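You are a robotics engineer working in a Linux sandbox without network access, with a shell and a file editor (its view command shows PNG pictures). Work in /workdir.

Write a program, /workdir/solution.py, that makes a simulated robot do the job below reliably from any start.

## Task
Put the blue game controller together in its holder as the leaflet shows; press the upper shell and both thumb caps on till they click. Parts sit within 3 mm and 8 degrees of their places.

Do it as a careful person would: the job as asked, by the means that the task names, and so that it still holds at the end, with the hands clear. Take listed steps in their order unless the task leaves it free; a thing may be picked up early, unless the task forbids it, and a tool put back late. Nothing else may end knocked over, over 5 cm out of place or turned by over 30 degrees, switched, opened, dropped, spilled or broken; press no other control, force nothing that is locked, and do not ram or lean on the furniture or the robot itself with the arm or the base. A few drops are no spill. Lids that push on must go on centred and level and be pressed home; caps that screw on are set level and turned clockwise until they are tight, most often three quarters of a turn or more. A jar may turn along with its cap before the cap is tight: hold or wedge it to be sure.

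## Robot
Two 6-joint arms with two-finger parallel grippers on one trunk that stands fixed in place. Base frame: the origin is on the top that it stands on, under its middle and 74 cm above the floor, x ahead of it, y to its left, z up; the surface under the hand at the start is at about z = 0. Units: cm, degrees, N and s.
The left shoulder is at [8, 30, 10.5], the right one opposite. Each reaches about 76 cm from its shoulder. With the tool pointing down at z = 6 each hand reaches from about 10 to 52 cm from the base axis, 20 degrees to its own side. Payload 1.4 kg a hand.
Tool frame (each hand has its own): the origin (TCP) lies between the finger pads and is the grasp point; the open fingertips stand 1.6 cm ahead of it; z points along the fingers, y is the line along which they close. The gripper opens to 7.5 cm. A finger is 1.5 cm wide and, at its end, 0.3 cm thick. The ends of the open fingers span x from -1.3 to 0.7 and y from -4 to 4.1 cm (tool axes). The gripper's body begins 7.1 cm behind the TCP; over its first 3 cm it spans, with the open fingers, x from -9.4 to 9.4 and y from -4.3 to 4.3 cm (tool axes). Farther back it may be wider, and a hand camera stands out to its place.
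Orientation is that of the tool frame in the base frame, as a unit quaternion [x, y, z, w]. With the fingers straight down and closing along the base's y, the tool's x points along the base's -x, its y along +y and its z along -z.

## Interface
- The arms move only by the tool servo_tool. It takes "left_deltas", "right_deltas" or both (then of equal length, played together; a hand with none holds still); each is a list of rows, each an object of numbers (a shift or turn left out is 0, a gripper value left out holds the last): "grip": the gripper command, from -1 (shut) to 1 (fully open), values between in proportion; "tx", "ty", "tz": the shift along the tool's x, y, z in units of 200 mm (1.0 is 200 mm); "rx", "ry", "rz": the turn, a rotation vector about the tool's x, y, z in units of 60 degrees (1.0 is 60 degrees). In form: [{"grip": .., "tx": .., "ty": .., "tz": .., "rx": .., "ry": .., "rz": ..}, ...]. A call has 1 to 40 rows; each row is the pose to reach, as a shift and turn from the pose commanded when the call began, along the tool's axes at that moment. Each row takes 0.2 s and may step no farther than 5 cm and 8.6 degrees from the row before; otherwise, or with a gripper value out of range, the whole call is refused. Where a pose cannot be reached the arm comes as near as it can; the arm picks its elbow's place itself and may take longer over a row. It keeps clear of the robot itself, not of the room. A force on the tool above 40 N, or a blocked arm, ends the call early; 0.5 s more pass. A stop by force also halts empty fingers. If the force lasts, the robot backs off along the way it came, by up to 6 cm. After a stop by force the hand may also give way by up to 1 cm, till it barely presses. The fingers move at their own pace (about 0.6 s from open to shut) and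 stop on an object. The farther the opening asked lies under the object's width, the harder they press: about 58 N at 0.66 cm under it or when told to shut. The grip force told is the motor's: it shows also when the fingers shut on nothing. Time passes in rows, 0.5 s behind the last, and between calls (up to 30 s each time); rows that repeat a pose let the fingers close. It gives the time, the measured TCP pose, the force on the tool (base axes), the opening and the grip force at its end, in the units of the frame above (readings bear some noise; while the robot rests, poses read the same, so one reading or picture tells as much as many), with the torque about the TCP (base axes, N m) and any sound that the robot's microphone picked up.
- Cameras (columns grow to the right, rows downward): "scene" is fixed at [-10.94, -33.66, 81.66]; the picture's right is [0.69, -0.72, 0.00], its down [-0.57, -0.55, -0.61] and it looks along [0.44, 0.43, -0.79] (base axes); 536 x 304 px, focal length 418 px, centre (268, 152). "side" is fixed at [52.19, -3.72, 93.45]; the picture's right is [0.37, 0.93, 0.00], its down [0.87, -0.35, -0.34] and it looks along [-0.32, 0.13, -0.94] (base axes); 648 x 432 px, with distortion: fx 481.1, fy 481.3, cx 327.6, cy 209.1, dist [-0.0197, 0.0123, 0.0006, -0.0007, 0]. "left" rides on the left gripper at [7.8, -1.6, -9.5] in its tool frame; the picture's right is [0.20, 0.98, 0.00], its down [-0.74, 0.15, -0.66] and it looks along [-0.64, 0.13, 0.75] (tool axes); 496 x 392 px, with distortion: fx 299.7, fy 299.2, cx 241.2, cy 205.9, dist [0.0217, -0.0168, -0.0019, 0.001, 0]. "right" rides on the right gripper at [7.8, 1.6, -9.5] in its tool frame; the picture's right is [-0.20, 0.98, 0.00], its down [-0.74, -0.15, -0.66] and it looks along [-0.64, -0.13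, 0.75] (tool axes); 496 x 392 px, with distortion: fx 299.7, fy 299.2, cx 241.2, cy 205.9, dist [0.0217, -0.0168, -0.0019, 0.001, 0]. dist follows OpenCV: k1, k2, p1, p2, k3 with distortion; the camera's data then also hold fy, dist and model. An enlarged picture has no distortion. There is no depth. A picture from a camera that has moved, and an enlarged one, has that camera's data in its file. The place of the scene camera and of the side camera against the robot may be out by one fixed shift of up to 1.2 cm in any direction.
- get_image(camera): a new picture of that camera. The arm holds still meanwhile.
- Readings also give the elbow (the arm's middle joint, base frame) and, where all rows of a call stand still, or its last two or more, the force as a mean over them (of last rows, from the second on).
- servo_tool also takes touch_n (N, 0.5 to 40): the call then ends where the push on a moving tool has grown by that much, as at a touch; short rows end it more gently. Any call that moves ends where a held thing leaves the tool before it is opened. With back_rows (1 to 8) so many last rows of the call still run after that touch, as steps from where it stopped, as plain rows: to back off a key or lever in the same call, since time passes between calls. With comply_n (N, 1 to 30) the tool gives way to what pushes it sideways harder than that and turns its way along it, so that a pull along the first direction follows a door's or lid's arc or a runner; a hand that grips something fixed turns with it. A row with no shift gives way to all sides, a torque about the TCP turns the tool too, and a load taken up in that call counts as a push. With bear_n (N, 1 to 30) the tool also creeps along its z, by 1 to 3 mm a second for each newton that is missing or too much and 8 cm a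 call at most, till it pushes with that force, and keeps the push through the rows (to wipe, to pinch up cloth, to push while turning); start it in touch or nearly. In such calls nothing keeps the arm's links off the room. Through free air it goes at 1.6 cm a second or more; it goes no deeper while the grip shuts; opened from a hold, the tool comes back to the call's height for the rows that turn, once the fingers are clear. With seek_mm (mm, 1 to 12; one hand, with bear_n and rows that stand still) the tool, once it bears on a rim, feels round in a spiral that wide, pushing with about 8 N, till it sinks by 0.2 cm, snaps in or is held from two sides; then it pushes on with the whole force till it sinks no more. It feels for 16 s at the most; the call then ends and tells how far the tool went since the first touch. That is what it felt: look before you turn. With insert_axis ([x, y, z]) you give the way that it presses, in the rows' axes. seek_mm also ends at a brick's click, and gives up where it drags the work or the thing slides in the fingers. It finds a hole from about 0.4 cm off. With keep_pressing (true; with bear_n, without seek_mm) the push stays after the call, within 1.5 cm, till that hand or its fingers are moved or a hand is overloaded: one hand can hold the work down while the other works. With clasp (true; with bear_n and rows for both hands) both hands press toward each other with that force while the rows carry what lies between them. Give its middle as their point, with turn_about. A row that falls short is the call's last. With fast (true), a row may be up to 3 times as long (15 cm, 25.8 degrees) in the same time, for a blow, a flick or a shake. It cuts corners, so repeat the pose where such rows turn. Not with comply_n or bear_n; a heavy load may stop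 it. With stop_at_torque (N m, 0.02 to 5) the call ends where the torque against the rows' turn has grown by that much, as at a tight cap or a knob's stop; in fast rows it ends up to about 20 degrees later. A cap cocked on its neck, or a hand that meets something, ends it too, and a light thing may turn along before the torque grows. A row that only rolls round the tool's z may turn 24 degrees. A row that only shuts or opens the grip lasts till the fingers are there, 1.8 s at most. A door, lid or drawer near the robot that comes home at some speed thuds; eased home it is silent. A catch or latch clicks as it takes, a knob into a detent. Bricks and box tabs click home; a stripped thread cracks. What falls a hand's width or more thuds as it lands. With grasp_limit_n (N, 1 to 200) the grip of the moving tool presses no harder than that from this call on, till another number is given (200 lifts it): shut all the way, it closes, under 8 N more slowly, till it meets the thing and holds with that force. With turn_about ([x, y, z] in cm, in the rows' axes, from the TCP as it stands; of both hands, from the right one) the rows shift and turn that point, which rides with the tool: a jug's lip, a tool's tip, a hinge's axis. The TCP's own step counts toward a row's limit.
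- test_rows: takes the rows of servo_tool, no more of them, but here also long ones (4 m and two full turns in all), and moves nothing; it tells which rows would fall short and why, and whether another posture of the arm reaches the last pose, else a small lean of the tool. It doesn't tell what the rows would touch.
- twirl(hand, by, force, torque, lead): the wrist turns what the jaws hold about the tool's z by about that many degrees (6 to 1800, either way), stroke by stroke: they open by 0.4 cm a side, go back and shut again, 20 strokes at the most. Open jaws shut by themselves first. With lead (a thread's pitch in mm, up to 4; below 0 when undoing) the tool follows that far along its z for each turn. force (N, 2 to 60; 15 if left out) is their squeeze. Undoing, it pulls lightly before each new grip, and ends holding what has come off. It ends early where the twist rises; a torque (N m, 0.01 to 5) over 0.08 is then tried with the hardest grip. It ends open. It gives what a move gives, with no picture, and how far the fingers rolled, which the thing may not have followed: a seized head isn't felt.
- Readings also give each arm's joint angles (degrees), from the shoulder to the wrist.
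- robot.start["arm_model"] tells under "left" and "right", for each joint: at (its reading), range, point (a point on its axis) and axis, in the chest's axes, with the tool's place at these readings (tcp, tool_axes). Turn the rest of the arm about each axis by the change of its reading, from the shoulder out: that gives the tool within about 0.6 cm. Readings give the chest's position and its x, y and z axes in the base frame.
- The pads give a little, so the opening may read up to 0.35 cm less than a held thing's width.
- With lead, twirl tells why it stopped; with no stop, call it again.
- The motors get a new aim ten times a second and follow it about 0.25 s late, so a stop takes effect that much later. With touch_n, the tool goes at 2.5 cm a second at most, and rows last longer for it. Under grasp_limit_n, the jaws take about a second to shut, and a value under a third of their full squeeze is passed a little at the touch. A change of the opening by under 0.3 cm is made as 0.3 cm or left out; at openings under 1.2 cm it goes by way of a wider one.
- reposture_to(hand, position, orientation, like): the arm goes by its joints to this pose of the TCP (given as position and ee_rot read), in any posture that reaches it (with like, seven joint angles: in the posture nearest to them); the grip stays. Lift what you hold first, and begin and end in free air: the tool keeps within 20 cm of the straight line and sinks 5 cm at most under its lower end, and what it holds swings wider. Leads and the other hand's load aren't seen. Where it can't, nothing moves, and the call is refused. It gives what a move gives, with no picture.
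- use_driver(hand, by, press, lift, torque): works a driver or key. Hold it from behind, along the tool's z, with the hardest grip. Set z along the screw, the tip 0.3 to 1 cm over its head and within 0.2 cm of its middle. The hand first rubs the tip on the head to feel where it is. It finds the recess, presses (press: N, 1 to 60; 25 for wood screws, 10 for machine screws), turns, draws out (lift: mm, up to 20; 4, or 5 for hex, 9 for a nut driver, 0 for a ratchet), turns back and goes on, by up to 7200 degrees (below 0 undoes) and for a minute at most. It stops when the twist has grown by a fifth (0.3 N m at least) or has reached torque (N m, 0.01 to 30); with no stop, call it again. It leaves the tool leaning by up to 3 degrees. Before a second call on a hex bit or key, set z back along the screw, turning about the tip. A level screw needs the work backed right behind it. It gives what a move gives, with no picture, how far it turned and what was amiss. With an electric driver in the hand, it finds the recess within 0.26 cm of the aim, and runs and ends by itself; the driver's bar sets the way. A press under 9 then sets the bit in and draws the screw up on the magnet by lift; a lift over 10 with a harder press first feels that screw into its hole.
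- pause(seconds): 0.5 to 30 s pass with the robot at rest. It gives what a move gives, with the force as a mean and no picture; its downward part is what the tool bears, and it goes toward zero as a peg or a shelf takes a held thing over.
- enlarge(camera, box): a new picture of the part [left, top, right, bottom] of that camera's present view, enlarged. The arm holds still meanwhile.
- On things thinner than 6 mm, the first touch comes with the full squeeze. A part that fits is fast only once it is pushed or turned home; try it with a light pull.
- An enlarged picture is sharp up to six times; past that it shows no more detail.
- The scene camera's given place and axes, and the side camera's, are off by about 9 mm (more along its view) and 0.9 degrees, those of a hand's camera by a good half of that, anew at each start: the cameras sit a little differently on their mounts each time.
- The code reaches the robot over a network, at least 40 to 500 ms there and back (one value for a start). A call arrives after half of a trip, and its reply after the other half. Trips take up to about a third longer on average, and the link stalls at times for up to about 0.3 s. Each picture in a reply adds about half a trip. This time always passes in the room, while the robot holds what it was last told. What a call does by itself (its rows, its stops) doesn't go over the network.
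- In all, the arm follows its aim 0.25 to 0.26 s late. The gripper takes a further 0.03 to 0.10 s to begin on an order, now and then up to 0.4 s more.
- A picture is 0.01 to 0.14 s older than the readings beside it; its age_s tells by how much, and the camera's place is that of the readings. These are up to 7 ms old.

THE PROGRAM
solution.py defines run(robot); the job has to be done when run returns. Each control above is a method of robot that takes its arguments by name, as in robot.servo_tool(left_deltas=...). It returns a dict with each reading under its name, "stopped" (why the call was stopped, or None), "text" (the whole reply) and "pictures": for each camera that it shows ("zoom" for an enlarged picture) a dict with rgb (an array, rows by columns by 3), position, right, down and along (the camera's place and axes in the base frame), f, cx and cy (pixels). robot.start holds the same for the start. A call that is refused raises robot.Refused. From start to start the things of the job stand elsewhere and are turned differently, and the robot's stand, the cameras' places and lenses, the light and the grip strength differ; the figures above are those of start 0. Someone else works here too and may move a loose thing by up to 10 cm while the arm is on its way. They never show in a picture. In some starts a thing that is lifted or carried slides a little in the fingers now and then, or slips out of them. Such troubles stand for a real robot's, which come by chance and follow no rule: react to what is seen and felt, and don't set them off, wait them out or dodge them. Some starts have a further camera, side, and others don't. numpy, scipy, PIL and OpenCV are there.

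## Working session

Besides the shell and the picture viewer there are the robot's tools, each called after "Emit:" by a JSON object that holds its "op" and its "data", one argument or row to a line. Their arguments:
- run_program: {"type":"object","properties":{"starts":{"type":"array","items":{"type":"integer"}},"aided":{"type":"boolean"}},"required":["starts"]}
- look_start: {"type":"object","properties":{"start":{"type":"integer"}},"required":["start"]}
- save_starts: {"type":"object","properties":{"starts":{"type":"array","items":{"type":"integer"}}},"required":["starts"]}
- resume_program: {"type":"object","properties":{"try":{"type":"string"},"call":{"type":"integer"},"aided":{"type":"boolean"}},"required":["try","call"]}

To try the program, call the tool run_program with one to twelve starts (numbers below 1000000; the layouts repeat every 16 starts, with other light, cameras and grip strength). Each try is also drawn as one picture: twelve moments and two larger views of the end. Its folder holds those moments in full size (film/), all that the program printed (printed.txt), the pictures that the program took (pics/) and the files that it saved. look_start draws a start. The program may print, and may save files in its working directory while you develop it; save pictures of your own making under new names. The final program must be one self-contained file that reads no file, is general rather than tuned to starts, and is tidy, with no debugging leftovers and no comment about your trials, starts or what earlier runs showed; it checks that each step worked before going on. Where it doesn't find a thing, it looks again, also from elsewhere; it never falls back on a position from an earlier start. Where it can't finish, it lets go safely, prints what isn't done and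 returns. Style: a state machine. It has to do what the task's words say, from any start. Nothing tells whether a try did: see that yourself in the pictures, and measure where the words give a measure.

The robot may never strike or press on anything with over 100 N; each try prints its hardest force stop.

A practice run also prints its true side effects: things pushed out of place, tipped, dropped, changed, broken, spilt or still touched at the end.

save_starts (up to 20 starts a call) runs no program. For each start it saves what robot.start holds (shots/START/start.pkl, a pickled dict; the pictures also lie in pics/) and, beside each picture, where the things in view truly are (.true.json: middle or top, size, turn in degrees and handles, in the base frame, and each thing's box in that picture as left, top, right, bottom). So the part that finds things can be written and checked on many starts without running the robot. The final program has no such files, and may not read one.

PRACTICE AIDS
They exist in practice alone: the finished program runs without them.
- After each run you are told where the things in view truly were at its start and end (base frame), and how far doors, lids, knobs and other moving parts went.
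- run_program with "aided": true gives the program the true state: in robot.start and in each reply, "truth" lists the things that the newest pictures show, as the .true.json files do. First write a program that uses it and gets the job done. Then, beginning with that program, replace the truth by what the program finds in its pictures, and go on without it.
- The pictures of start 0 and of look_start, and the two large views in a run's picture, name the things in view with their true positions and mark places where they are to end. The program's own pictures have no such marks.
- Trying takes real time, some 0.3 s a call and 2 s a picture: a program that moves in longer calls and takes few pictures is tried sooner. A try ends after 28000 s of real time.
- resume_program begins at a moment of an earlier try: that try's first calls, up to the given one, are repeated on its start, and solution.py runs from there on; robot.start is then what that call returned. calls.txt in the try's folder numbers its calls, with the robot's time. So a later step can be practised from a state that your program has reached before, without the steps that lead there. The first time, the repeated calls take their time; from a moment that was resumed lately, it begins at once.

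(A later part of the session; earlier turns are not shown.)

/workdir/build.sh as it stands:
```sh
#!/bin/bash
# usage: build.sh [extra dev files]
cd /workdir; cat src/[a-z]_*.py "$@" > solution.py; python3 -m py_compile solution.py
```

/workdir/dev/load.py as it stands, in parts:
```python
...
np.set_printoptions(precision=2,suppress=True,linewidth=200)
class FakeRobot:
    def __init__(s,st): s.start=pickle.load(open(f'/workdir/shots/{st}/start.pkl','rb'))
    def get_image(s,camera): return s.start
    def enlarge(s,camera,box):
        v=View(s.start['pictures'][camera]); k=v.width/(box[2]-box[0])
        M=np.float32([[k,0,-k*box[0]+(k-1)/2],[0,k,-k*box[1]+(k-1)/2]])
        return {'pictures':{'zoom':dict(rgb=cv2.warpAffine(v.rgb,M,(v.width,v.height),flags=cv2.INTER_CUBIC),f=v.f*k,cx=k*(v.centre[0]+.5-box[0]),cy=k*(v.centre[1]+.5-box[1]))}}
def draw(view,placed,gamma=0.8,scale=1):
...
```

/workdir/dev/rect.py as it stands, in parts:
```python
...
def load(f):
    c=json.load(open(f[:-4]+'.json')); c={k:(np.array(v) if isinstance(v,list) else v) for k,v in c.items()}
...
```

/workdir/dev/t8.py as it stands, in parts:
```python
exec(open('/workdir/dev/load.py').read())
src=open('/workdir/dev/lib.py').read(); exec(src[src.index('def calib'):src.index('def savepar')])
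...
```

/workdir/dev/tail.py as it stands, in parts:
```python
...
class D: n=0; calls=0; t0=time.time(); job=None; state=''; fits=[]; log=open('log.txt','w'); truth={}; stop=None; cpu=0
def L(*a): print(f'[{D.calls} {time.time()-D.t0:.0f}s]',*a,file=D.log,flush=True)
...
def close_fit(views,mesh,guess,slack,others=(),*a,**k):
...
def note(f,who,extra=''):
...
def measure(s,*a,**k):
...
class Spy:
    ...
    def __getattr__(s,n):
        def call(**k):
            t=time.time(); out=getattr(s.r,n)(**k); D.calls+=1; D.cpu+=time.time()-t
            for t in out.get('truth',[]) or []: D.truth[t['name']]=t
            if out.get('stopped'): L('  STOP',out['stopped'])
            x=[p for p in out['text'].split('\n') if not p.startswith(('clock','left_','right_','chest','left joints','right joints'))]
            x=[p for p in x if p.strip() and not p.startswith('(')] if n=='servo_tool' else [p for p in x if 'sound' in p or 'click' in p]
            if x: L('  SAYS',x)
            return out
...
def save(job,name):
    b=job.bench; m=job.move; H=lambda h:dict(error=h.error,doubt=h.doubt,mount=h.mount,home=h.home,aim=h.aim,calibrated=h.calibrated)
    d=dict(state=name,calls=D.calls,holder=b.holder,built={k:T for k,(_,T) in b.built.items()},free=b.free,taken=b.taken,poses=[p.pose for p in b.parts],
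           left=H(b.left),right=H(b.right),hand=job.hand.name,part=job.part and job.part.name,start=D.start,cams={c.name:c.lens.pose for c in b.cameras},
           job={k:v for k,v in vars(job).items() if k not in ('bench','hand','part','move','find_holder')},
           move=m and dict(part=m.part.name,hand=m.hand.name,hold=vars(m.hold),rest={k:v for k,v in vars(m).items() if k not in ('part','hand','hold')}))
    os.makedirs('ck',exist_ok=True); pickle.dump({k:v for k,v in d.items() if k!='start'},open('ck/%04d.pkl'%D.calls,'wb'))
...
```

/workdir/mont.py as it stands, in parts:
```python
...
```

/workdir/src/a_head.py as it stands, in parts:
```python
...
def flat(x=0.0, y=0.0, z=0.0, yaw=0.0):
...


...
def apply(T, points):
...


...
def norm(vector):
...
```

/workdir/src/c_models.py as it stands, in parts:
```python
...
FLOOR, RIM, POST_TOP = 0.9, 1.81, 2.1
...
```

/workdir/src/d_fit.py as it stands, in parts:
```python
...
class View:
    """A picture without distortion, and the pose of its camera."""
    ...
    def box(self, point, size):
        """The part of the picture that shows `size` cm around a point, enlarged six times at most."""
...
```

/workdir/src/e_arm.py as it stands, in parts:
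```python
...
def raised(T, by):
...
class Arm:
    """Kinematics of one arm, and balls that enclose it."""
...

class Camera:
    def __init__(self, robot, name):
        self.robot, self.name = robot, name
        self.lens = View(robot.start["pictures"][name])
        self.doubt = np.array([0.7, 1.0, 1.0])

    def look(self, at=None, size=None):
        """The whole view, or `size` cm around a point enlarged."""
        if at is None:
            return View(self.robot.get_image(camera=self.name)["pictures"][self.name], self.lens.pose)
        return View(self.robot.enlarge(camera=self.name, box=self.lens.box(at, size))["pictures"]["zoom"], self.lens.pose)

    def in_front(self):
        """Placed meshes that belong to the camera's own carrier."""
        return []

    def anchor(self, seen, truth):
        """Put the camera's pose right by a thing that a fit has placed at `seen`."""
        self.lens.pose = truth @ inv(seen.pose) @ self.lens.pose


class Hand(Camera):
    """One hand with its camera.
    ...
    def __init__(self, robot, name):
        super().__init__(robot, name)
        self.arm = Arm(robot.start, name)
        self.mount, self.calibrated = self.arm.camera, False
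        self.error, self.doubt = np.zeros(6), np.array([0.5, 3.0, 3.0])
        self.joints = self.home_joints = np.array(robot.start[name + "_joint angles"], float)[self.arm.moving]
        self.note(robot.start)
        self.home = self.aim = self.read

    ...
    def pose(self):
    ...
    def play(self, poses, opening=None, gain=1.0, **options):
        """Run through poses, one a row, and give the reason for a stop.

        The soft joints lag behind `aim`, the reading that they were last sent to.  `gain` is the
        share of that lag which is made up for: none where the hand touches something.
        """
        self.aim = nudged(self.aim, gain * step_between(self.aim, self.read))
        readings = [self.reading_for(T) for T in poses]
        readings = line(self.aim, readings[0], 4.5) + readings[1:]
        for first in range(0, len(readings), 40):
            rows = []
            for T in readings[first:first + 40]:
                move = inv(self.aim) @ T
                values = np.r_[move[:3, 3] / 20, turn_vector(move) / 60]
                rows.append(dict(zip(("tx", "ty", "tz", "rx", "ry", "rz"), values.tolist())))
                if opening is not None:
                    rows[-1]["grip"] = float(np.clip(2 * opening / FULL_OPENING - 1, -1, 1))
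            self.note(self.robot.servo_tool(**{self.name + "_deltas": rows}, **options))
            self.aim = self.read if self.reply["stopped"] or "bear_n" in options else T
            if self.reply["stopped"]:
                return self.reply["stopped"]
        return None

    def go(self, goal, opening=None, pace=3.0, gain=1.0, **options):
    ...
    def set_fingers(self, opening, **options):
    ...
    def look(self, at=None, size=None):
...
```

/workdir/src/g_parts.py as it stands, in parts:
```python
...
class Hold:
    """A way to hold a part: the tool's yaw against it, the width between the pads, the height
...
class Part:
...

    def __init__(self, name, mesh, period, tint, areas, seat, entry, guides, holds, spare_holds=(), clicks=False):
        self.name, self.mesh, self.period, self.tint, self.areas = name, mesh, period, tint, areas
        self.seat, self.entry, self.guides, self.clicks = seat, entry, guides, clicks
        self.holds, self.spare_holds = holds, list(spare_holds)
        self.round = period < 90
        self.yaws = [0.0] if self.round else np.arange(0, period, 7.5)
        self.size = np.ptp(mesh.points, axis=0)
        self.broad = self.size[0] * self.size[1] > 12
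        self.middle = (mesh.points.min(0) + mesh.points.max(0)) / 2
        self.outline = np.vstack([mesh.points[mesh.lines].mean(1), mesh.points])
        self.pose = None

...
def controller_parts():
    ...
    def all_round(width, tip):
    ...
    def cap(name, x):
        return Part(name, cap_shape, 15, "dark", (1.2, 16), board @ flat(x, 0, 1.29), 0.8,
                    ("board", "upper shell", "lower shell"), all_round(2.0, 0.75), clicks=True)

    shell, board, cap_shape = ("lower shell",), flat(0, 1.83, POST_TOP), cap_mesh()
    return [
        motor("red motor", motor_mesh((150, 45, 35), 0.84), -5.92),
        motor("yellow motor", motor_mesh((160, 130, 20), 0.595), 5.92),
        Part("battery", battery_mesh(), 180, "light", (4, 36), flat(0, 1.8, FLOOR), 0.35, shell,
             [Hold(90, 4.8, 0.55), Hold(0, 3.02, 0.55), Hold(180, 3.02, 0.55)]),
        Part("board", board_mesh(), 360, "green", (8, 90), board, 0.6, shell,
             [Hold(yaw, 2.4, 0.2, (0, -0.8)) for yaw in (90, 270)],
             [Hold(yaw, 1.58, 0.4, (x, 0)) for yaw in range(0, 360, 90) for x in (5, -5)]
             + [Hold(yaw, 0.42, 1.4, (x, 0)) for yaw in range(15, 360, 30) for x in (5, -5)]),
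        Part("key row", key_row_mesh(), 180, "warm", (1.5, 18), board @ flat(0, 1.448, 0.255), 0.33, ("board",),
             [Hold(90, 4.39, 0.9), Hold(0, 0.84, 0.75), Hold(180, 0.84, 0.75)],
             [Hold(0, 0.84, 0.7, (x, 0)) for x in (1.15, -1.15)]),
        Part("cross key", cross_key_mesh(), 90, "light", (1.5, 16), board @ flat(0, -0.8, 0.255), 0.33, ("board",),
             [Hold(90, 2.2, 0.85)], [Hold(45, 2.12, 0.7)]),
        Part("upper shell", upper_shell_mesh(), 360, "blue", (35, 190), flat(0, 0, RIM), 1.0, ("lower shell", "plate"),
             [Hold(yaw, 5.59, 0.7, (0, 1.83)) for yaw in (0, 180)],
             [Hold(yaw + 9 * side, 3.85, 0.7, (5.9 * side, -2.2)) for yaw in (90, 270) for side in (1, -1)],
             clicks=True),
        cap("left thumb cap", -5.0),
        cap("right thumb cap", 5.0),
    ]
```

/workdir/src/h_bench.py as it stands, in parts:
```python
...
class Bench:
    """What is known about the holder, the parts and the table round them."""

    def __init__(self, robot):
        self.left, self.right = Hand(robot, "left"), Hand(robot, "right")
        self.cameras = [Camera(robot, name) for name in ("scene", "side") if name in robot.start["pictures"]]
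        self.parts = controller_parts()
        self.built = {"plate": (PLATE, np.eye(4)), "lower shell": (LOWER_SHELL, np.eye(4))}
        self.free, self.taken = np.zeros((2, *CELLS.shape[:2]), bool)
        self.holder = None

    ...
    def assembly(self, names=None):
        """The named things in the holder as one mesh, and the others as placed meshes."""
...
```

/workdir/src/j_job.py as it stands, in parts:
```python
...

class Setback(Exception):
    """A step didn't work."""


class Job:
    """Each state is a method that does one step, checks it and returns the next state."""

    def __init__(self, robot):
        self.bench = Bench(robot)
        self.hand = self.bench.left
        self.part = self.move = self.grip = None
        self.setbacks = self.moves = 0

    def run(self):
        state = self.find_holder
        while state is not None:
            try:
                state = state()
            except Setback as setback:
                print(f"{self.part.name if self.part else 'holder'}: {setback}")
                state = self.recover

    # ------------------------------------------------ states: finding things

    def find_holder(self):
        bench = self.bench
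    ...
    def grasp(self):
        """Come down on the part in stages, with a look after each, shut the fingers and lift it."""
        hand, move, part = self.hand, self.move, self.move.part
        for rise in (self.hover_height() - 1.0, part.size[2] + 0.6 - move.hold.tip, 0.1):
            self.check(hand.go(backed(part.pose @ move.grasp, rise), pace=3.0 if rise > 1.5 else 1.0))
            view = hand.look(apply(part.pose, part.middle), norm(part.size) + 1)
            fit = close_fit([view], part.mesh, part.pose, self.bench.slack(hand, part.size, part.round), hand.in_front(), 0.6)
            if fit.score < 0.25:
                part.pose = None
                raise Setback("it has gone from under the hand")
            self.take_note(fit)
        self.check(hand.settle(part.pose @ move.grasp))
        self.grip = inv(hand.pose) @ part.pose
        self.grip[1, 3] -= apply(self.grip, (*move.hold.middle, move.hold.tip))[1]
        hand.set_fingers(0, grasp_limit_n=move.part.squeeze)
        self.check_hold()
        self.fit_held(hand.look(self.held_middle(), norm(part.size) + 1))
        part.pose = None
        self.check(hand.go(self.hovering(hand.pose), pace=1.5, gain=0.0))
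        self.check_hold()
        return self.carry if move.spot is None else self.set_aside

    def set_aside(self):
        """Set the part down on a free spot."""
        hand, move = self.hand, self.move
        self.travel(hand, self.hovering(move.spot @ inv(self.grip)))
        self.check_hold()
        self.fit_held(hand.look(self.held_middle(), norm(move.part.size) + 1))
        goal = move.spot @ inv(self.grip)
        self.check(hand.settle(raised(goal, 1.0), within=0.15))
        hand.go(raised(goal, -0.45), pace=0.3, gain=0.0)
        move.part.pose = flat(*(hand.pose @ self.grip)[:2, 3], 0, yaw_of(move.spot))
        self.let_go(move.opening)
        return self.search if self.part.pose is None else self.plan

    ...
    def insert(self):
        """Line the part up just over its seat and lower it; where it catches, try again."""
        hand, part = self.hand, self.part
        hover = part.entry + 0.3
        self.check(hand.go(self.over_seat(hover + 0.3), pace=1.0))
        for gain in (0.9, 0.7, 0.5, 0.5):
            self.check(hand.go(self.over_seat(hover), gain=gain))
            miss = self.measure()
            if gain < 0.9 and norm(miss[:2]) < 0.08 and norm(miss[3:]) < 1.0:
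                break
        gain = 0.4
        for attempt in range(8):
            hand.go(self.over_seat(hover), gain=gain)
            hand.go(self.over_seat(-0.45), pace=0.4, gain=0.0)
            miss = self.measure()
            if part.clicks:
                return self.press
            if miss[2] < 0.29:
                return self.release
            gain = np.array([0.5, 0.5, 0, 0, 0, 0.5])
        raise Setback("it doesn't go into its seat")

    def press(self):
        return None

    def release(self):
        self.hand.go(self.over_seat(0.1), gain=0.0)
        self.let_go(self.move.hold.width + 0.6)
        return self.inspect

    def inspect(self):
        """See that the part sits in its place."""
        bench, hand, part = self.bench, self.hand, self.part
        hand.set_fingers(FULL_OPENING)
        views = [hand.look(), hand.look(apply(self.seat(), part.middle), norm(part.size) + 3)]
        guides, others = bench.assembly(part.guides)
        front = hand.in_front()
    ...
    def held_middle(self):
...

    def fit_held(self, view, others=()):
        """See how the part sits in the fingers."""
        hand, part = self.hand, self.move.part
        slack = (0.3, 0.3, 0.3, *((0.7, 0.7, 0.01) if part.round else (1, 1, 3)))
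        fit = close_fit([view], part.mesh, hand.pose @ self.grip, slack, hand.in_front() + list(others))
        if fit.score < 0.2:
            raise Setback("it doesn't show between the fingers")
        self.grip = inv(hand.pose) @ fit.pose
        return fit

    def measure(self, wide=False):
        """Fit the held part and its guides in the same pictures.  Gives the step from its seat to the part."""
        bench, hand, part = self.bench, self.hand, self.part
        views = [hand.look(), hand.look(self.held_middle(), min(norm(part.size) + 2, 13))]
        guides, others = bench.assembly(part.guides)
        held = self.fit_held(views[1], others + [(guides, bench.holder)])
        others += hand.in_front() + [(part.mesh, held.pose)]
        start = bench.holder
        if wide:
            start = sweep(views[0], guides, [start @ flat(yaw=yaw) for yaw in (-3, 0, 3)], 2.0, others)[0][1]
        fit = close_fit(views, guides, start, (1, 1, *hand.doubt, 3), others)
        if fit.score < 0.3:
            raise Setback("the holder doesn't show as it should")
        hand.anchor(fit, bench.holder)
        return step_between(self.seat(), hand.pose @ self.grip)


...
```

```bash
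cd /workdir && python3 - <<'EOF'
p='src/e_arm.py'; s=open(p).read()
s=s.replace('''class Camera:
    def __init__(self, robot, name):
        self.robot, self.name = robot, name
        self.lens = View(robot.start["pictures"][name])
''','''class Setback(Exception):
    """A step didn't work."""


class Link:
    """Calls the robot's controls, and counts the clicks that their replies tell of."""

    def __init__(self, robot):
        self.robot, self.start, self.clicks = robot, robot.start, 0

    def __call__(self, control, **arguments):
        try:
            reply = getattr(self.robot, control)(**arguments)
        except self.robot.Refused as refusal:
            raise Setback(f"refused: {refusal}") from refusal
        self.clicks += sum(line.startswith("heard") and ("snap" in line or "click" in line)
                           for line in reply["text"].splitlines())
        return reply


class Camera:
    def __init__(self, link, name):
        self.link, self.name = link, name
        self.lens = View(link.start["pictures"][name])
''')
s=s.replace('''            return View(self.robot.get_image(camera=self.name)["pictures"][self.name], self.lens.pose)
        return View(self.robot.enlarge(camera=self.name, box=self.lens.box(at, size))["pictures"]["zoom"], self.lens.pose)''','''            return View(self.link("get_image", camera=self.name)["pictures"][self.name], self.lens.pose)
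        return View(self.link("enlarge", camera=self.name, box=self.lens.box(at, size))["pictures"]["zoom"], self.lens.pose)''')
s=s.replace('''    def __init__(self, robot, name):
        super().__init__(robot, name)
        self.arm = Arm(robot.start, name)''','''    def __init__(self, link, name):
        super().__init__(link, name)
        self.arm = Arm(link.start, name)''')
s=s.replace("np.array(robot.start[name + \"_joint angles\"], float)","np.array(link.start[name + \"_joint angles\"], float)").replace("self.note(robot.start)","self.note(link.start)")
s=s.replace('self.note(self.robot.servo_tool(**{self.name + "_deltas": rows}, **options))','self.note(self.link("servo_tool", **{self.name + "_deltas": rows}, **options))')
open(p,'w').write(s)
p='src/h_bench.py'; s=open(p).read()
s=s.replace('''    def __init__(self, robot):
        self.left, self.right = Hand(robot, "left"), Hand(robot, "right")
        self.cameras = [Camera(robot, name) for name in ("scene", "side") if name in robot.start["pictures"]]''','''    def __init__(self, link):
        self.left, self.right = Hand(link, "left"), Hand(link, "right")
        self.cameras = [Camera(link, name) for name in ("scene", "side") if name in link.start["pictures"]]''')
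open(p,'w').write(s)
p='src/j_job.py'; s=open(p).read()
s=s.replace('''class Setback(Exception):
    """A step didn't work."""


''','')
s=s.replace("        self.bench = Bench(robot)\n","        self.link = Link(robot)\n        self.bench = Bench(self.link)\n")
s=s.replace('''            if part.clicks:
                return self.press
            if miss[2] < 0.29:
                return self.release
''','''            if miss[2] < part.home:
                return self.press if part.clicks else self.release
''')
s=s.replace('''    def press(self):
        return None
''','''    def press(self):
        """Push the part home, harder and harder, until it clicks."""
        hand, clicks = self.hand, self.link.clicks
        hand.set_fingers(0, grasp_limit_n=200)
        for force in (10, 14, 18, 22, 26, 30):
            hand.play([hand.pose] * 8, bear_n=force)
            L('bear',force,hand.force,hand.read[:3,3])
            if self.link.clicks > clicks:
                L('pause',self.link('pause',seconds=1)['left_ft_force'])
                self.measure()
                return self.release
        self.measure()
        raise Setback("it doesn't click")
''')
s=s.replace('''        views = [hand.look(), hand.look(self.held_middle(), min(norm(part.size) + 2, 13))]
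        guides, others = bench.assembly(part.guides)
        held = self.fit_held(views[1], others + [(guides, bench.holder)])''','''        views = [hand.look(), hand.look(apply(hand.pose @ self.grip, part.focus), part.field)]
        guides, others = bench.assembly(part.guides)
        held = self.fit_held(views[::-1] if part.broad else views[1:], others + [(guides, bench.holder)])''')
s=s.replace("self.fit_held(hand.look(self.held_middle(), norm(part.size) + 1))","self.fit_held([hand.look(self.held_middle(), norm(part.size) + 1)])")
s=s.replace("self.fit_held(hand.look(self.held_middle(), norm(move.part.size) + 1))","self.fit_held([hand.look(self.held_middle(), norm(move.part.size) + 1)])")
s=s.replace("def fit_held(self, view, others=()):","def fit_held(self, views, others=()):").replace("fit = close_fit([view], part.mesh, hand.pose @ self.grip, slack","fit = close_fit(views, part.mesh, hand.pose @ self.grip, slack")
open(p,'w').write(s)
p='src/g_parts.py'; s=open(p).read()
s=s.replace("seat, entry, guides, holds, spare_holds=(), clicks=False):","seat, entry, guides, holds, spare_holds=(),\n                 home=0.18, clicks=False, close_up=None):")
s=s.replace("        self.outline = np.vstack","        self.home = home\n        self.focus, self.field = close_up or (self.middle, min(norm(self.size) + 2, 13))\n        self.outline = np.vstack")
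s=s.replace('''flat(0, 0, RIM), 1.0, ("lower shell", "plate"),''','''flat(0, 0, RIM), 0.6, None,''')
s=s.replace("             clicks=True),","             home=0.25, clicks=True, close_up=((0, 2.0, 1.6), 6.0)),")
s=s.replace('''("board", "upper shell", "lower shell"), all_round(2.0, 0.75), clicks=True)''','''("board", "upper shell"), all_round(2.0, 0.75), home=0.4, clicks=True)''')
s=s.replace("Hold(180, 3.02, 0.55)]),","Hold(180, 3.02, 0.55)], home=0.25),")
open(p,'w').write(s)
p='dev/load.py'; s=open(p).read()
s=s.replace("class FakeRobot:\n","class FakeRobot:\n    Refused=KeyError\n").replace("def get_image(s,camera): return s.start","def get_image(s,camera): return dict(s.start,text='')").replace("return {'pictures':","return {'text':'','pictures':")
open(p,'w').write(s)
EOF
cat > dev/r.py <<'EOF'
RESUME=('/workdir/runs/022_start14',500)
D.stop=lambda s,n: n in ('recover',) or D.calls>700
EOF
./build.sh dev/tail.py dev/r.py
```

```text
(no output)
```

Emit:
{"op": "resume_program", "data": {
  "try": "022_start14",
  "call": 500,
  "aided": true
}}

```text
start 14: the program crashed; ended at 555 s after 0 calls; force stops 0; side effects: gp upper is still touched; picture: runs/025_start14/film.png
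truly, at the start (base frame, cm): red rumble motor middle [23.6, 7.5, 1.2], turned 67.0 degrees; yellow rumble motor middle [28.5, 33.9, 1.2], turned -85.0 degrees; battery pack middle [17.2, 17.7, 0.6], turned -85.0 degrees; controller board middle [37.7, 30.8, 1.1], turned -180.0 degrees; cross key middle [14.5, 1.6, 0.9], turned -145.0 degrees; orange key row middle [45.6, 7.5, 0.9], turned 1.0 degrees; upper controller shell middle [38.6, -7.8, 1.0], turned 89.0 degrees; thumb cap middle [29.3, -4.7, 0.9], turned 112.0 degrees; thumb cap middle [23.9, 0.6, 0.9], turned -120.0 degrees; keypad board middle [47.0, -30.0, 2.4], turned -90.0 degrees; key switch middle [33.2, -30.5, 0.8], turned -90.0 degrees; long board rest middle [47.0, -30.0, 0.7], turned -90.0 degrees; key switch middle [32.8, -25.5, 0.8], turned -90.0 degrees; small board rest middle [46.5, 36.0, 0.7], turned -90.0 degrees; key switch middle [33.2, -20.5, 0.8], turned -90.0 degrees; lower controller shell middle [36.8, 17.0, 1.7], turned -90.0 degrees
truly, at the end (base frame, cm): red rumble motor middle [34.3, 23.0, 2.1], turned 112.0 degrees; yellow rumble motor middle [34.3, 11.1, 2.1], turned -115.0 degrees; controller board middle [38.5, 17.1, 3.2], turned -90.0 degrees; cross key middle [37.8, 17.0, 3.2], turned -90.0 degrees; orange key row middle [40.0, 17.0, 3.2], turned -90.0 degrees; upper controller shell middle [36.4, 17.3, 7.5], turned -90.0 degrees; thumb cap middle [29.3, -4.7, 0.9], turned 112.0 degrees; thumb cap middle [23.9, 0.6, 0.9], turned -120.0 degrees; lower controller shell middle [36.7, 17.1, 1.7], turned -90.0 degrees; keypad board middle [47.0, -30.0, 2.4], turned -90.0 degrees; key switch middle [33.2, -30.5, 0.8], turned -90.0 degrees; long board rest middle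 [47.0, -30.0, 0.7], turned -90.0 degrees; key switch middle [32.8, -25.5, 0.8], turned -90.0 degrees; key switch middle [33.2, -20.5, 0.8], turned -90.0 degrees; key switch middle [27.0, -30.5, 0.8], turned -90.0 degrees; key switch middle [27.4, -25.5, 0.8], turned -90.0 degrees
Traceback (most recent call last):
  File "solution.py", line 1763, in run
    job.run(); L('END')
    ~~~~~~~^^
  File "solution.py", line 1343, in run
    state = state()
  File "solution.py", line 1743, in g
    L('==',name,s.part.name if s.part else '',f'(robot {D.cpu:.0f}s)'); save(s,name)
                                                                        ~~~~^^^^^^^^
  File "solution.py", line 1723, in save
    os.makedirs('ck',exist_ok=True); pickle.dump({k:v for k,v in d.items() if k!='start'},open('ck/%04d.pkl'%D.calls,'wb'))
                                     ~~~~~~~~~~~^^^^^^^^^^^^^^^^^^^^^^^^^^^^^^^^^^^^^^^^^^^^^^^^^^^^^^^^^^^^^^^^^^^^^^^^^^^
_pickle.PicklingError: Can't pickle <class '<run_path>.Link'>: import of module '<run_path>' failed
```

```bash
cd /workdir && ./lg 025 'fit_held\|measure' 170
```

```text
[500 46s] == insert upper shell (robot 0s)
```

```bash
cd /workdir && sed -i "s/if k not in ('bench','hand','part','move','find_holder')/if k not in ('bench','hand','part','move','find_holder','link')/" dev/tail.py && ./build.sh dev/tail.py dev/r.py
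```

```text
(no output)
```

Emit:
{"op": "resume_program", "data": {
  "try": "022_start14",
  "call": 500,
  "aided": true
}}

```text
start 14: the program ran to its end; ended at 621 s after 47 calls; force stops 1, the hardest at 40 N; side effects: gp thumb1 is still touched; picture: runs/026_start14/film.png
truly, at the start (base frame, cm): red rumble motor middle [23.6, 7.5, 1.2], turned 67.0 degrees; yellow rumble motor middle [28.5, 33.9, 1.2], turned -85.0 degrees; battery pack middle [17.2, 17.7, 0.6], turned -85.0 degrees; controller board middle [37.7, 30.8, 1.1], turned -180.0 degrees; cross key middle [14.5, 1.6, 0.9], turned -145.0 degrees; orange key row middle [45.6, 7.5, 0.9], turned 1.0 degrees; upper controller shell middle [38.6, -7.8, 1.0], turned 89.0 degrees; thumb cap middle [29.3, -4.7, 0.9], turned 112.0 degrees; thumb cap middle [23.9, 0.6, 0.9], turned -120.0 degrees; keypad board middle [47.0, -30.0, 2.4], turned -90.0 degrees; key switch middle [33.2, -30.5, 0.8], turned -90.0 degrees; long board rest middle [47.0, -30.0, 0.7], turned -90.0 degrees; key switch middle [32.8, -25.5, 0.8], turned -90.0 degrees; small board rest middle [46.5, 36.0, 0.7], turned -90.0 degrees; key switch middle [33.2, -20.5, 0.8], turned -90.0 degrees; lower controller shell middle [36.8, 17.0, 1.7], turned -90.0 degrees
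truly, at the end (base frame, cm): red rumble motor middle [34.4, 23.0, 2.1], turned 111.0 degrees; cross key middle [37.8, 17.0, 3.2], turned -90.0 degrees; orange key row middle [40.0, 17.0, 3.2], turned -90.0 degrees; upper controller shell middle [36.8, 17.1, 2.8], turned -90.0 degrees; thumb cap middle [29.3, -4.7, 0.9], turned 112.0 degrees; thumb cap middle [24.0, 0.6, 0.9], turned -121.0 degrees; keypad board middle [47.0, -30.0, 2.4], turned -90.0 degrees; key switch middle [33.2, -30.5, 0.8], turned -90.0 degrees; long board rest middle [47.0, -30.0, 0.7], turned -90.0 degrees; key switch middle [32.8, -25.5, 0.8], turned -90.0 degrees; key switch middle [33.2, -20.5, 0.8], turned -90.0 degrees; key switch middle [27.0, -30.5, 0.8], turned -90.0 degrees; key switch middle [27.4, -25.5, 0.8], turned -90.0 degrees; keypad case middle [36.2, -45.0, 1.0], turned -90.0 degrees; key switch middle [27.0, -20.5, 0.8], turned -90.0 degrees; lower controller shell middle [36.8, 17.1, 1.7], turned -90.0 degrees
left thumb cap: the fingers hold 1.3 cm, not 2.0
```

```bash
cd /workdir && ./lg 026 'fit_held\|measure' 170
```

```text
[500 1s] == insert upper shell (robot 0s)
[504 8s] miss [ 0.02 0.09 1.18 -1.3 -1.11 0.33] F [ 0.5 -0.2 0.4] grip [ 0.01 -0.02 -0.14 -0.11 0.09 0.19]
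[507 15s] miss [ 0.09 0.25 0.87 -0.06 -0.57 0.69] F [-1.1 1. -0.8] grip [ 0.01 -0.02 -0.15 -0.08 0.09 0.18]
[510 23s] miss [0.05 0.12 0.91 0.15 0.01 0.27] F [-2.1 0.9 -0.6] grip [ 0.01 -0.02 -0.15 -0.12 0.1 0.18]
[513 30s] miss [ 0.03 0.05 0.92 0.18 -0.04 0.06] F [-1. 0.9 -1.4] grip [ 0.01 -0.02 -0.15 -0.12 0.11 0.17]
[517 40s] miss [-0.04 0.02 0.17 0.36 -0.15 -0.02] F [0.8 0.8 3.9] grip [ 0.01 -0.02 -0.15 -0.15 0.07 0.17]
[517 40s] == press upper shell (robot 28s)
[519 51s] bear 10 [-3. 2. 8.6] [39.02 16.96 4.35]
[520 57s] bear 14 [ 0.7 -1.8 13.7] [39.01 16.97 4.32]
[521 62s] bear 18 [ 0.6 -1.7 18.1] [39. 17.02 4.24]
[522 67s] SAYS ['heard: snap']
[522 67s] bear 22 [ 1.3 -1.3 21. ] [38.93 17. 4.17]
[523 71s] pause [1.7, -2.1, 22.0]
[525 76s] miss [-0.06 0.01 -0.06 -0.19 -1.35 -0.22] F [ 1.3 -1.3 21. ] grip [ 0.01 -0.02 -0.14 -0.4 -0.06 0.13]
[525 76s] == release upper shell (robot 61s)
[528 85s] SAYS ['stops so far: 1, the hardest at 40 N']
[529 85s] SAYS ['stops so far: 1, the hardest at 40 N']
[529 85s] == inspect upper shell (robot 71s)
[530 86s] SAYS ['stops so far: 1, the hardest at 40 N']
[532 89s] #13 inspect assembly score 0.72 n 618 at [36.66 17.17 0.18] yaw -90.6 tilt 0.2 moved [-0. -0.02 0.18 -0.11 -0.2 -0.1 ] 
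[532 89s] #14 inspect upper shell score 0.84 n 257 at [36.63 17.23 1.76] yaw -90.8 tilt 1.0 moved [-0.03 0.03 -0.05 -0.01 -1.04 -0.24] 
[532 89s] truth [36.8, 17.1, 2.8] -90.0 0 [1.8, 3.7]
[532 89s] == next_part upper shell (robot 73s)
[532 89s] == plan left thumb cap (robot 73s)
[532 89s] move left left thumb cap cost 0.0 {'yaw': 90, 'width': 2.0, 'tip': 0.75, 'middle': (0.0, 0.0)} open 3.6 tool yaw -60 tilt 0 from [23.92 0.81 0. ] spot None
[532 89s] == approach left thumb cap (robot 73s)
[533 91s] SAYS ['stops so far: 1, the hardest at 40 N']
[534 91s] SAYS ['stops so far: 1, the hardest at 40 N']
[535 92s] #15 locate left thumb cap score 0.66 n 163 at [24.26 1.09 -0.13] yaw -150.0 tilt 0.0 moved [ 0.04 0.02 -0.13 -0.02 -0.02 -0. ] left
[536 93s] == grasp left thumb cap (robot 76s)
[537 93s] SAYS ['stops so far: 1, the hardest at 40 N']
[538 94s] #17 grasp left thumb cap score 0.65 n 342 at [24.32 1.11 0.03] yaw -150.0 tilt 0.2 moved [ 0.06 0.01 0.03 -0.18 -0.15 -0. ] 
[539 95s] SAYS ['stops so far: 1, the hardest at 40 N']
[540 95s] #18 grasp left thumb cap score 0.55 n 335 at [24.21 1.05 0.07] yaw -150.0 tilt 0.2 moved [-0.09 -0.08 0.07 -0.12 -0.11 -0. ] 
[541 96s] SAYS ['stops so far: 1, the hardest at 40 N']
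[542 97s] #19 grasp left thumb cap score 0.60 n 322 at [24.2 1.09 0.05] yaw -150.0 tilt 0.1 moved [-0.01 0.03 0.05 -0.09 -0.05 -0. ] 
[543 97s] SAYS ['stops so far: 1, the hardest at 40 N']
[544 98s] SAYS ['stops so far: 1, the hardest at 40 N']
[545 98s] SAYS ['stops so far: 1, the hardest at 40 N']
[546 99s] SAYS ['stops so far: 1, the hardest at 40 N']
[547 100s] SAYS ['stops so far: 1, the hardest at 40 N']
[547 100s] PRINT left thumb cap: the fingers hold 1.3 cm, not 2.0
[547 100s] == recover left thumb cap (robot 83s)
[547 100s] END
```

```bash
cd /workdir && sed -i "s/'left joints','right joints'/'left joints','right joints','stops so far'/" dev/tail.py; ls runs/026_start14/film runs/026_start14/pics | tail -22; tail -12 runs/026_start14/calls.txt
```

```text
575_left.json
575_left.png
576_zoom.json
576_zoom.png
584_left.json
584_left.png
585_zoom.json
585_zoom.png
591_left.json
591_left.png
592_zoom.json
592_zoom.png
595_zoom.json
595_zoom.png
596_left.json
596_left.png
598_zoom.json
598_zoom.png
600_zoom.json
600_zoom.png
603_zoom.json
603_zoom.png
536 609.6 s get_image
537 610.9 s servo_tool
538 611.3 s enlarge
539 612.6 s servo_tool
540 613.0 s enlarge
541 614.5 s servo_tool
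542 614.9 s enlarge
543 616.2 s servo_tool
544 617.3 s servo_tool
545 618.4 s servo_tool
546 619.4 s servo_tool
547 621.2 s servo_tool
```

View /workdir/runs/026_start14/film.png

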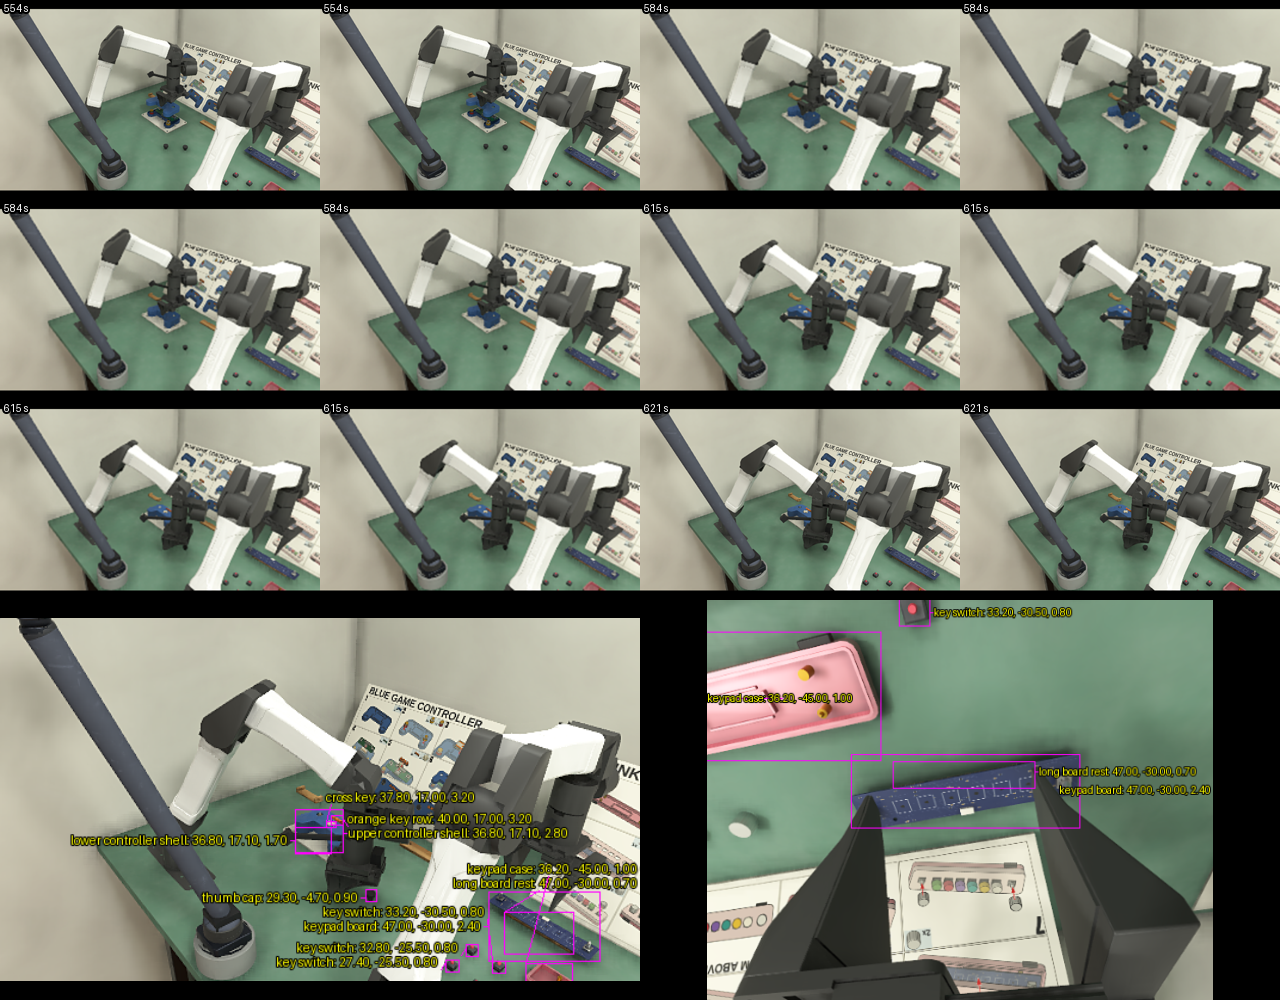

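```bash
cd /workdir && cat > dev/r.py <<'EOF'
RESUME=('/workdir/runs/026_start14',547,'exp')
def two(s,tag):
    h=s.hand; p=h.pose[:3,3]-(0,0,1)
    ims=[cv2.resize(c.look(p,5).rgb[...,::-1].astype('u1'),(600,392)) for c in s.bench.cameras]+[h.look(p,5).rgb[...,::-1].astype('u1')]
    cv2.imwrite(tag+'.png',(255*(np.hstack(ims)/255)**0.6).astype('u1')); L(tag,h.opening,h.reply['left_grip_force'],h.pose[:3,3])
def exp(s):
    h=s.hand; two(s,'a0')
    h.set_fingers(3.6); two(s,'a1')
    h.go(raised(h.pose,0.4)); h.set_fingers(0,grasp_limit_n=10); two(s,'a2')
    h.set_fingers(0,grasp_limit_n=30); two(s,'a3')
    h.set_fingers(0,grasp_limit_n=200); two(s,'a4')
Job.exp=exp
EOF
./build.sh dev/tail.py dev/r.py
```

```text
(no output)
```

Emit:
{"op": "resume_program", "data": {
  "try": "026_start14",
  "call": 547
}}

```text
start 14: the program crashed; ended at 623 s after 3 calls; force stops 1, the hardest at 40 N; side effects: gp thumb1 is still touched; picture: runs/027_start14/film.png
truly, at the start (base frame, cm): red rumble motor middle [23.6, 7.5, 1.2], turned 67.0 degrees; yellow rumble motor middle [28.5, 33.9, 1.2], turned -85.0 degrees; battery pack middle [17.2, 17.7, 0.6], turned -85.0 degrees; controller board middle [37.7, 30.8, 1.1], turned -180.0 degrees; cross key middle [14.5, 1.6, 0.9], turned -145.0 degrees; orange key row middle [45.6, 7.5, 0.9], turned 1.0 degrees; upper controller shell middle [38.6, -7.8, 1.0], turned 89.0 degrees; thumb cap middle [29.3, -4.7, 0.9], turned 112.0 degrees; thumb cap middle [23.9, 0.6, 0.9], turned -120.0 degrees; keypad board middle [47.0, -30.0, 2.4], turned -90.0 degrees; key switch middle [33.2, -30.5, 0.8], turned -90.0 degrees; long board rest middle [47.0, -30.0, 0.7], turned -90.0 degrees; key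 switch middle [32.8, -25.5, 0.8], turned -90.0 degrees; small board rest middle [46.5, 36.0, 0.7], turned -90.0 degrees; key switch middle [33.2, -20.5, 0.8], turned -90.0 degrees; lower controller shell middle [36.8, 17.0, 1.7], turned -90.0 degrees
truly, at the end (base frame, cm): red rumble motor middle [34.4, 23.0, 2.1], turned 111.0 degrees; controller board middle [38.6, 17.0, 3.2], turned -90.0 degrees; cross key middle [37.8, 17.0, 3.2], turned -90.0 degrees; orange key row middle [40.0, 17.0, 3.2], turned -90.0 degrees; upper controller shell middle [36.8, 17.1, 2.8], turned -90.0 degrees; thumb cap middle [29.3, -4.7, 0.9], turned 112.0 degrees; thumb cap middle [24.0, 0.6, 0.9], turned -121.0 degrees; keypad board middle [47.0, -30.0, 2.4], turned -90.0 degrees; key switch middle [33.2, -30.5, 0.8], turned -90.0 degrees; long board rest middle [47.0, -30.0, 0.7], turned -90.0 degrees; key switch middle [32.8, -25.5, 0.8], turned -90.0 degrees; key switch middle [33.2, -20.5, 0.8], turned -90.0 degrees; key switch middle [27.0, -30.5, 0.8], turned -90.0 degrees; key switch middle [27.4, -25.5, 0.8], turned -90.0 degrees; keypad case middle [36.2, -45.0, 1.0], turned -90.0 degrees; key switch middle [27.0, -20.5, 0.8], turned -90.0 degrees
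Traceback (most recent call last):
  File "solution.py", line 1763, in run
    job.run(); L('END')
    ~~~~~~~^^
  File "solution.py", line 1343, in run
    state = state()
  File "solution.py", line 1770, in exp
    h=s.hand; two(s,'a0')
              ~~~^^^^^^^^
  File "solution.py", line 1768, in two
    cv2.imwrite(tag+'.png',(255*(np.hstack(ims)/255)**0.6).astype('u1')); L(tag,h.opening,h.reply['left_grip_force'],h.pose[:3,3])
                                 ~~~~~~~~~^^^^^
ValueError: all the input array dimensions except for the concatenation axis must match exactly, but along dimension 0, the array at index 0 has size 392 and the array at index 2 has size 388
```

```bash
cd /workdir && ./lg 027; python3 mont.py /tmp/m.png 1 0.7 runs/027_start14/a[0124].png
```

```text
[ WARN:0@0.011] global loadsave.cpp:275 findDecoder imread_('runs/027_start14/a[0124].png'): can't open/read file: check file path/integrity
Traceback (most recent call last):
  File "/workdir/mont.py", line 14, in <module>
    mont(sys.argv[4:],sys.argv[1],int(sys.argv[2]),float(sys.argv[3]))
    ~~~~^^^^^^^^^^^^^^^^^^^^^^^^^^^^^^^^^^^^^^^^^^^^^^^^^^^^^^^^^^^^^^
  File "/workdir/mont.py", line 4, in mont
    ims=[cv2.resize(i,None,fx=scale,fy=scale,interpolation=cv2.INTER_CUBIC if scale>1 else cv2.INTER_AREA) for i in ims]
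         ~~~~~~~~~~^^^^^^^^^^^^^^^^^^^^^^^^^^^^^^^^^^^^^^^^^^^^^^^^^^^^^^^^^^^^^^^^^^^^^^^^^^^^^^^^^^^^^^^
cv2.error: OpenCV(4.12.0) /io/opencv/modules/imgproc/src/resize.cpp:4208: error: (-215:Assertion failed) !ssize.empty() in function 'resize'
```

View /tmp/m.png

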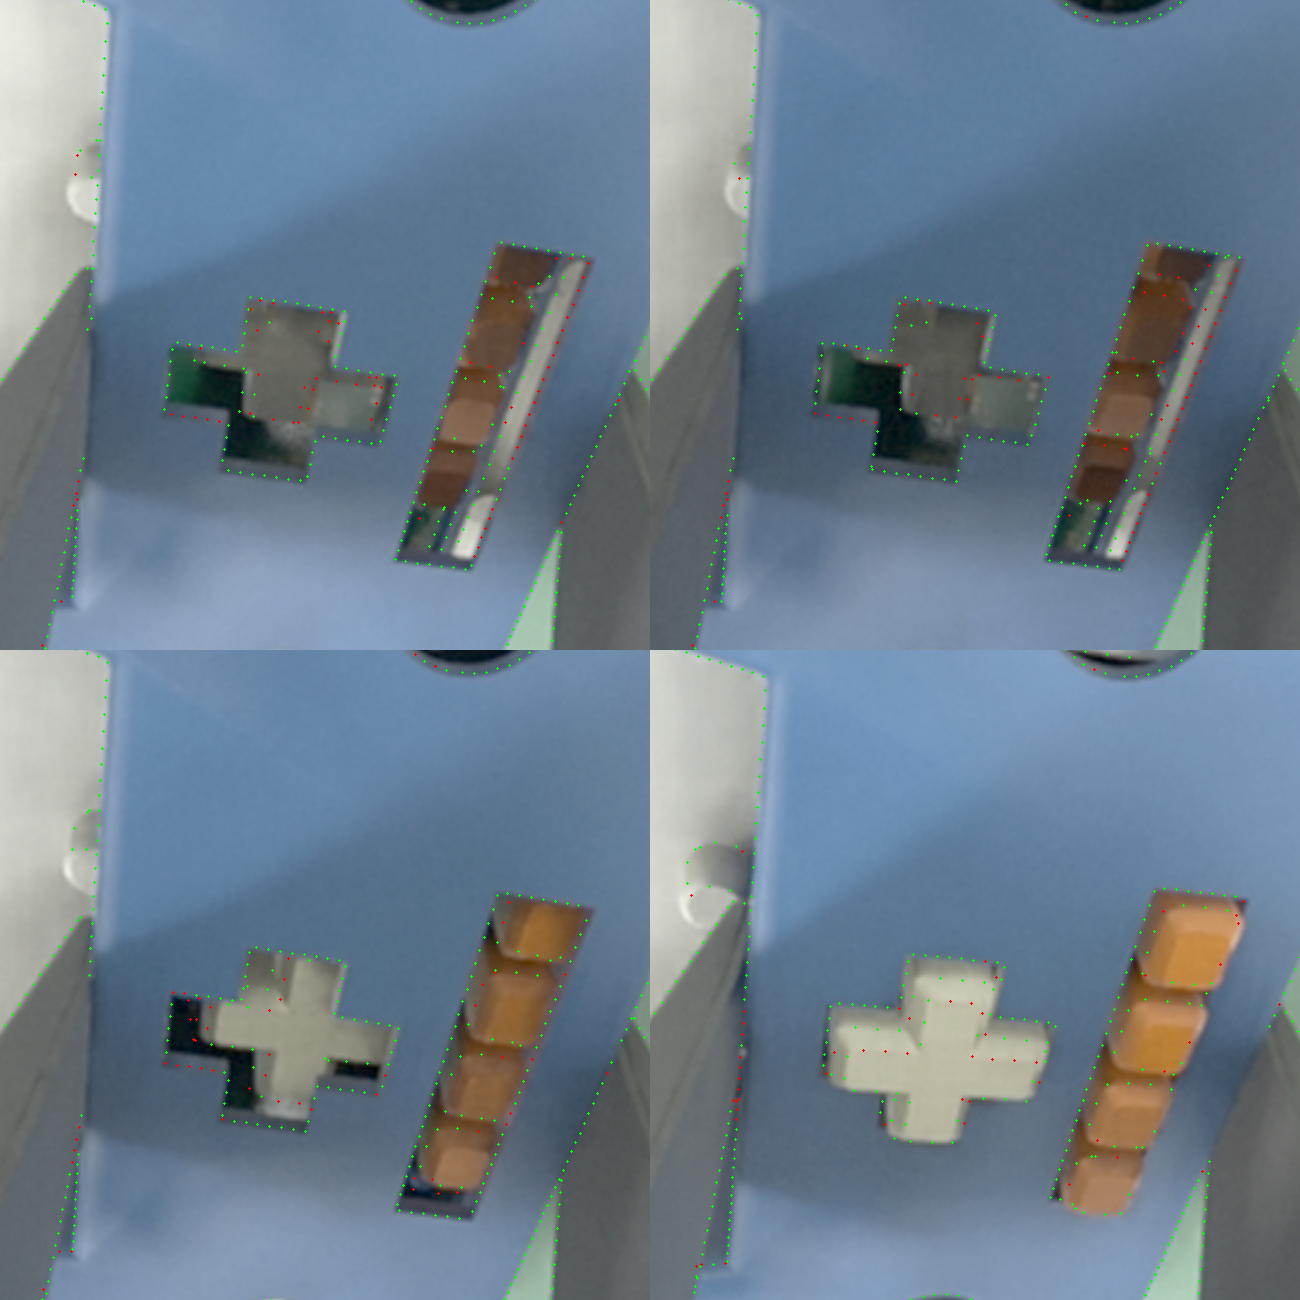

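```bash
cd /workdir && sed -i "s/+\[h.look(p,5).rgb\[...,::-1\].astype('u1')\]/+[cv2.resize(h.look(p,5).rgb[...,::-1].astype('u1'),(496,392))]/" dev/r.py && ./build.sh dev/tail.py dev/r.py
```

```text
(no output)
```

Emit:
{"op": "resume_program", "data": {
  "try": "026_start14",
  "call": 547
}}

```text
start 14: the program ran to its end; ended at 637 s after 20 calls; force stops 0; side effects: gp thumb1 is still touched; picture: runs/028_start14/film.png
truly, at the start (base frame, cm): red rumble motor middle [23.6, 7.5, 1.2], turned 67.0 degrees; yellow rumble motor middle [28.5, 33.9, 1.2], turned -85.0 degrees; battery pack middle [17.2, 17.7, 0.6], turned -85.0 degrees; controller board middle [37.7, 30.8, 1.1], turned -180.0 degrees; cross key middle [14.5, 1.6, 0.9], turned -145.0 degrees; orange key row middle [45.6, 7.5, 0.9], turned 1.0 degrees; upper controller shell middle [38.6, -7.8, 1.0], turned 89.0 degrees; thumb cap middle [29.3, -4.7, 0.9], turned 112.0 degrees; thumb cap middle [23.9, 0.6, 0.9], turned -120.0 degrees; keypad board middle [47.0, -30.0, 2.4], turned -90.0 degrees; key switch middle [33.2, -30.5, 0.8], turned -90.0 degrees; long board rest middle [47.0, -30.0, 0.7], turned -90.0 degrees; key switch middle [32.8, -25.5, 0.8], turned -90.0 degrees; small board rest middle [46.5, 36.0, 0.7], turned -90.0 degrees; key switch middle [33.2, -20.5, 0.8], turned -90.0 degrees; lower controller shell middle [36.8, 17.0, 1.7], turned -90.0 degrees
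truly, at the end (base frame, cm): controller board middle [38.6, 17.0, 3.2], turned -90.0 degrees; cross key middle [37.8, 17.0, 3.2], turned -90.0 degrees; orange key row middle [40.0, 17.0, 3.2], turned -90.0 degrees; upper controller shell middle [36.8, 17.1, 2.8], turned -90.0 degrees; thumb cap middle [29.3, -4.7, 0.9], turned 112.0 degrees; thumb cap middle [24.0, 0.7, 0.9], turned -123.0 degrees; keypad board middle [47.0, -30.0, 2.4], turned -90.0 degrees; key switch middle [33.2, -30.5, 0.8], turned -90.0 degrees; long board rest middle [47.0, -30.0, 0.7], turned -90.0 degrees; key switch middle [32.8, -25.5, 0.8], turned -90.0 degrees; key switch middle [33.2, -20.5, 0.8], turned -90.0 degrees; key switch middle [27.0, -30.5, 0.8], turned -90.0 degrees; key switch middle [27.4, -25.5, 0.8], turned -90.0 degrees; keypad case middle [36.2, -45.0, 1.0], turned -90.0 degrees; key switch middle [27.0, -20.5, 0.8], turned -90.0 degrees; lower controller shell middle [36.8, 17.1, 1.7], turned -90.0 degrees
```

```bash
cd /workdir && ./lg 028; python3 mont.py /tmp/m.png 1 0.6 runs/028_start14/a[0124].png
```

```text
[550 3s] a0 1.33 26.1 [24.2 1.02 2.62]
[554 6s] a1 3.57 0.1 [24.21 1.12 2.61]
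[559 11s] a2 1.6 11.6 [24.2 1.19 2.85]
[563 15s] a3 1.25 27.3 [24.2 1.16 2.89]
[567 19s] a4 1.1 53.7 [24.17 1.2 2.88]
[567 19s] END
```

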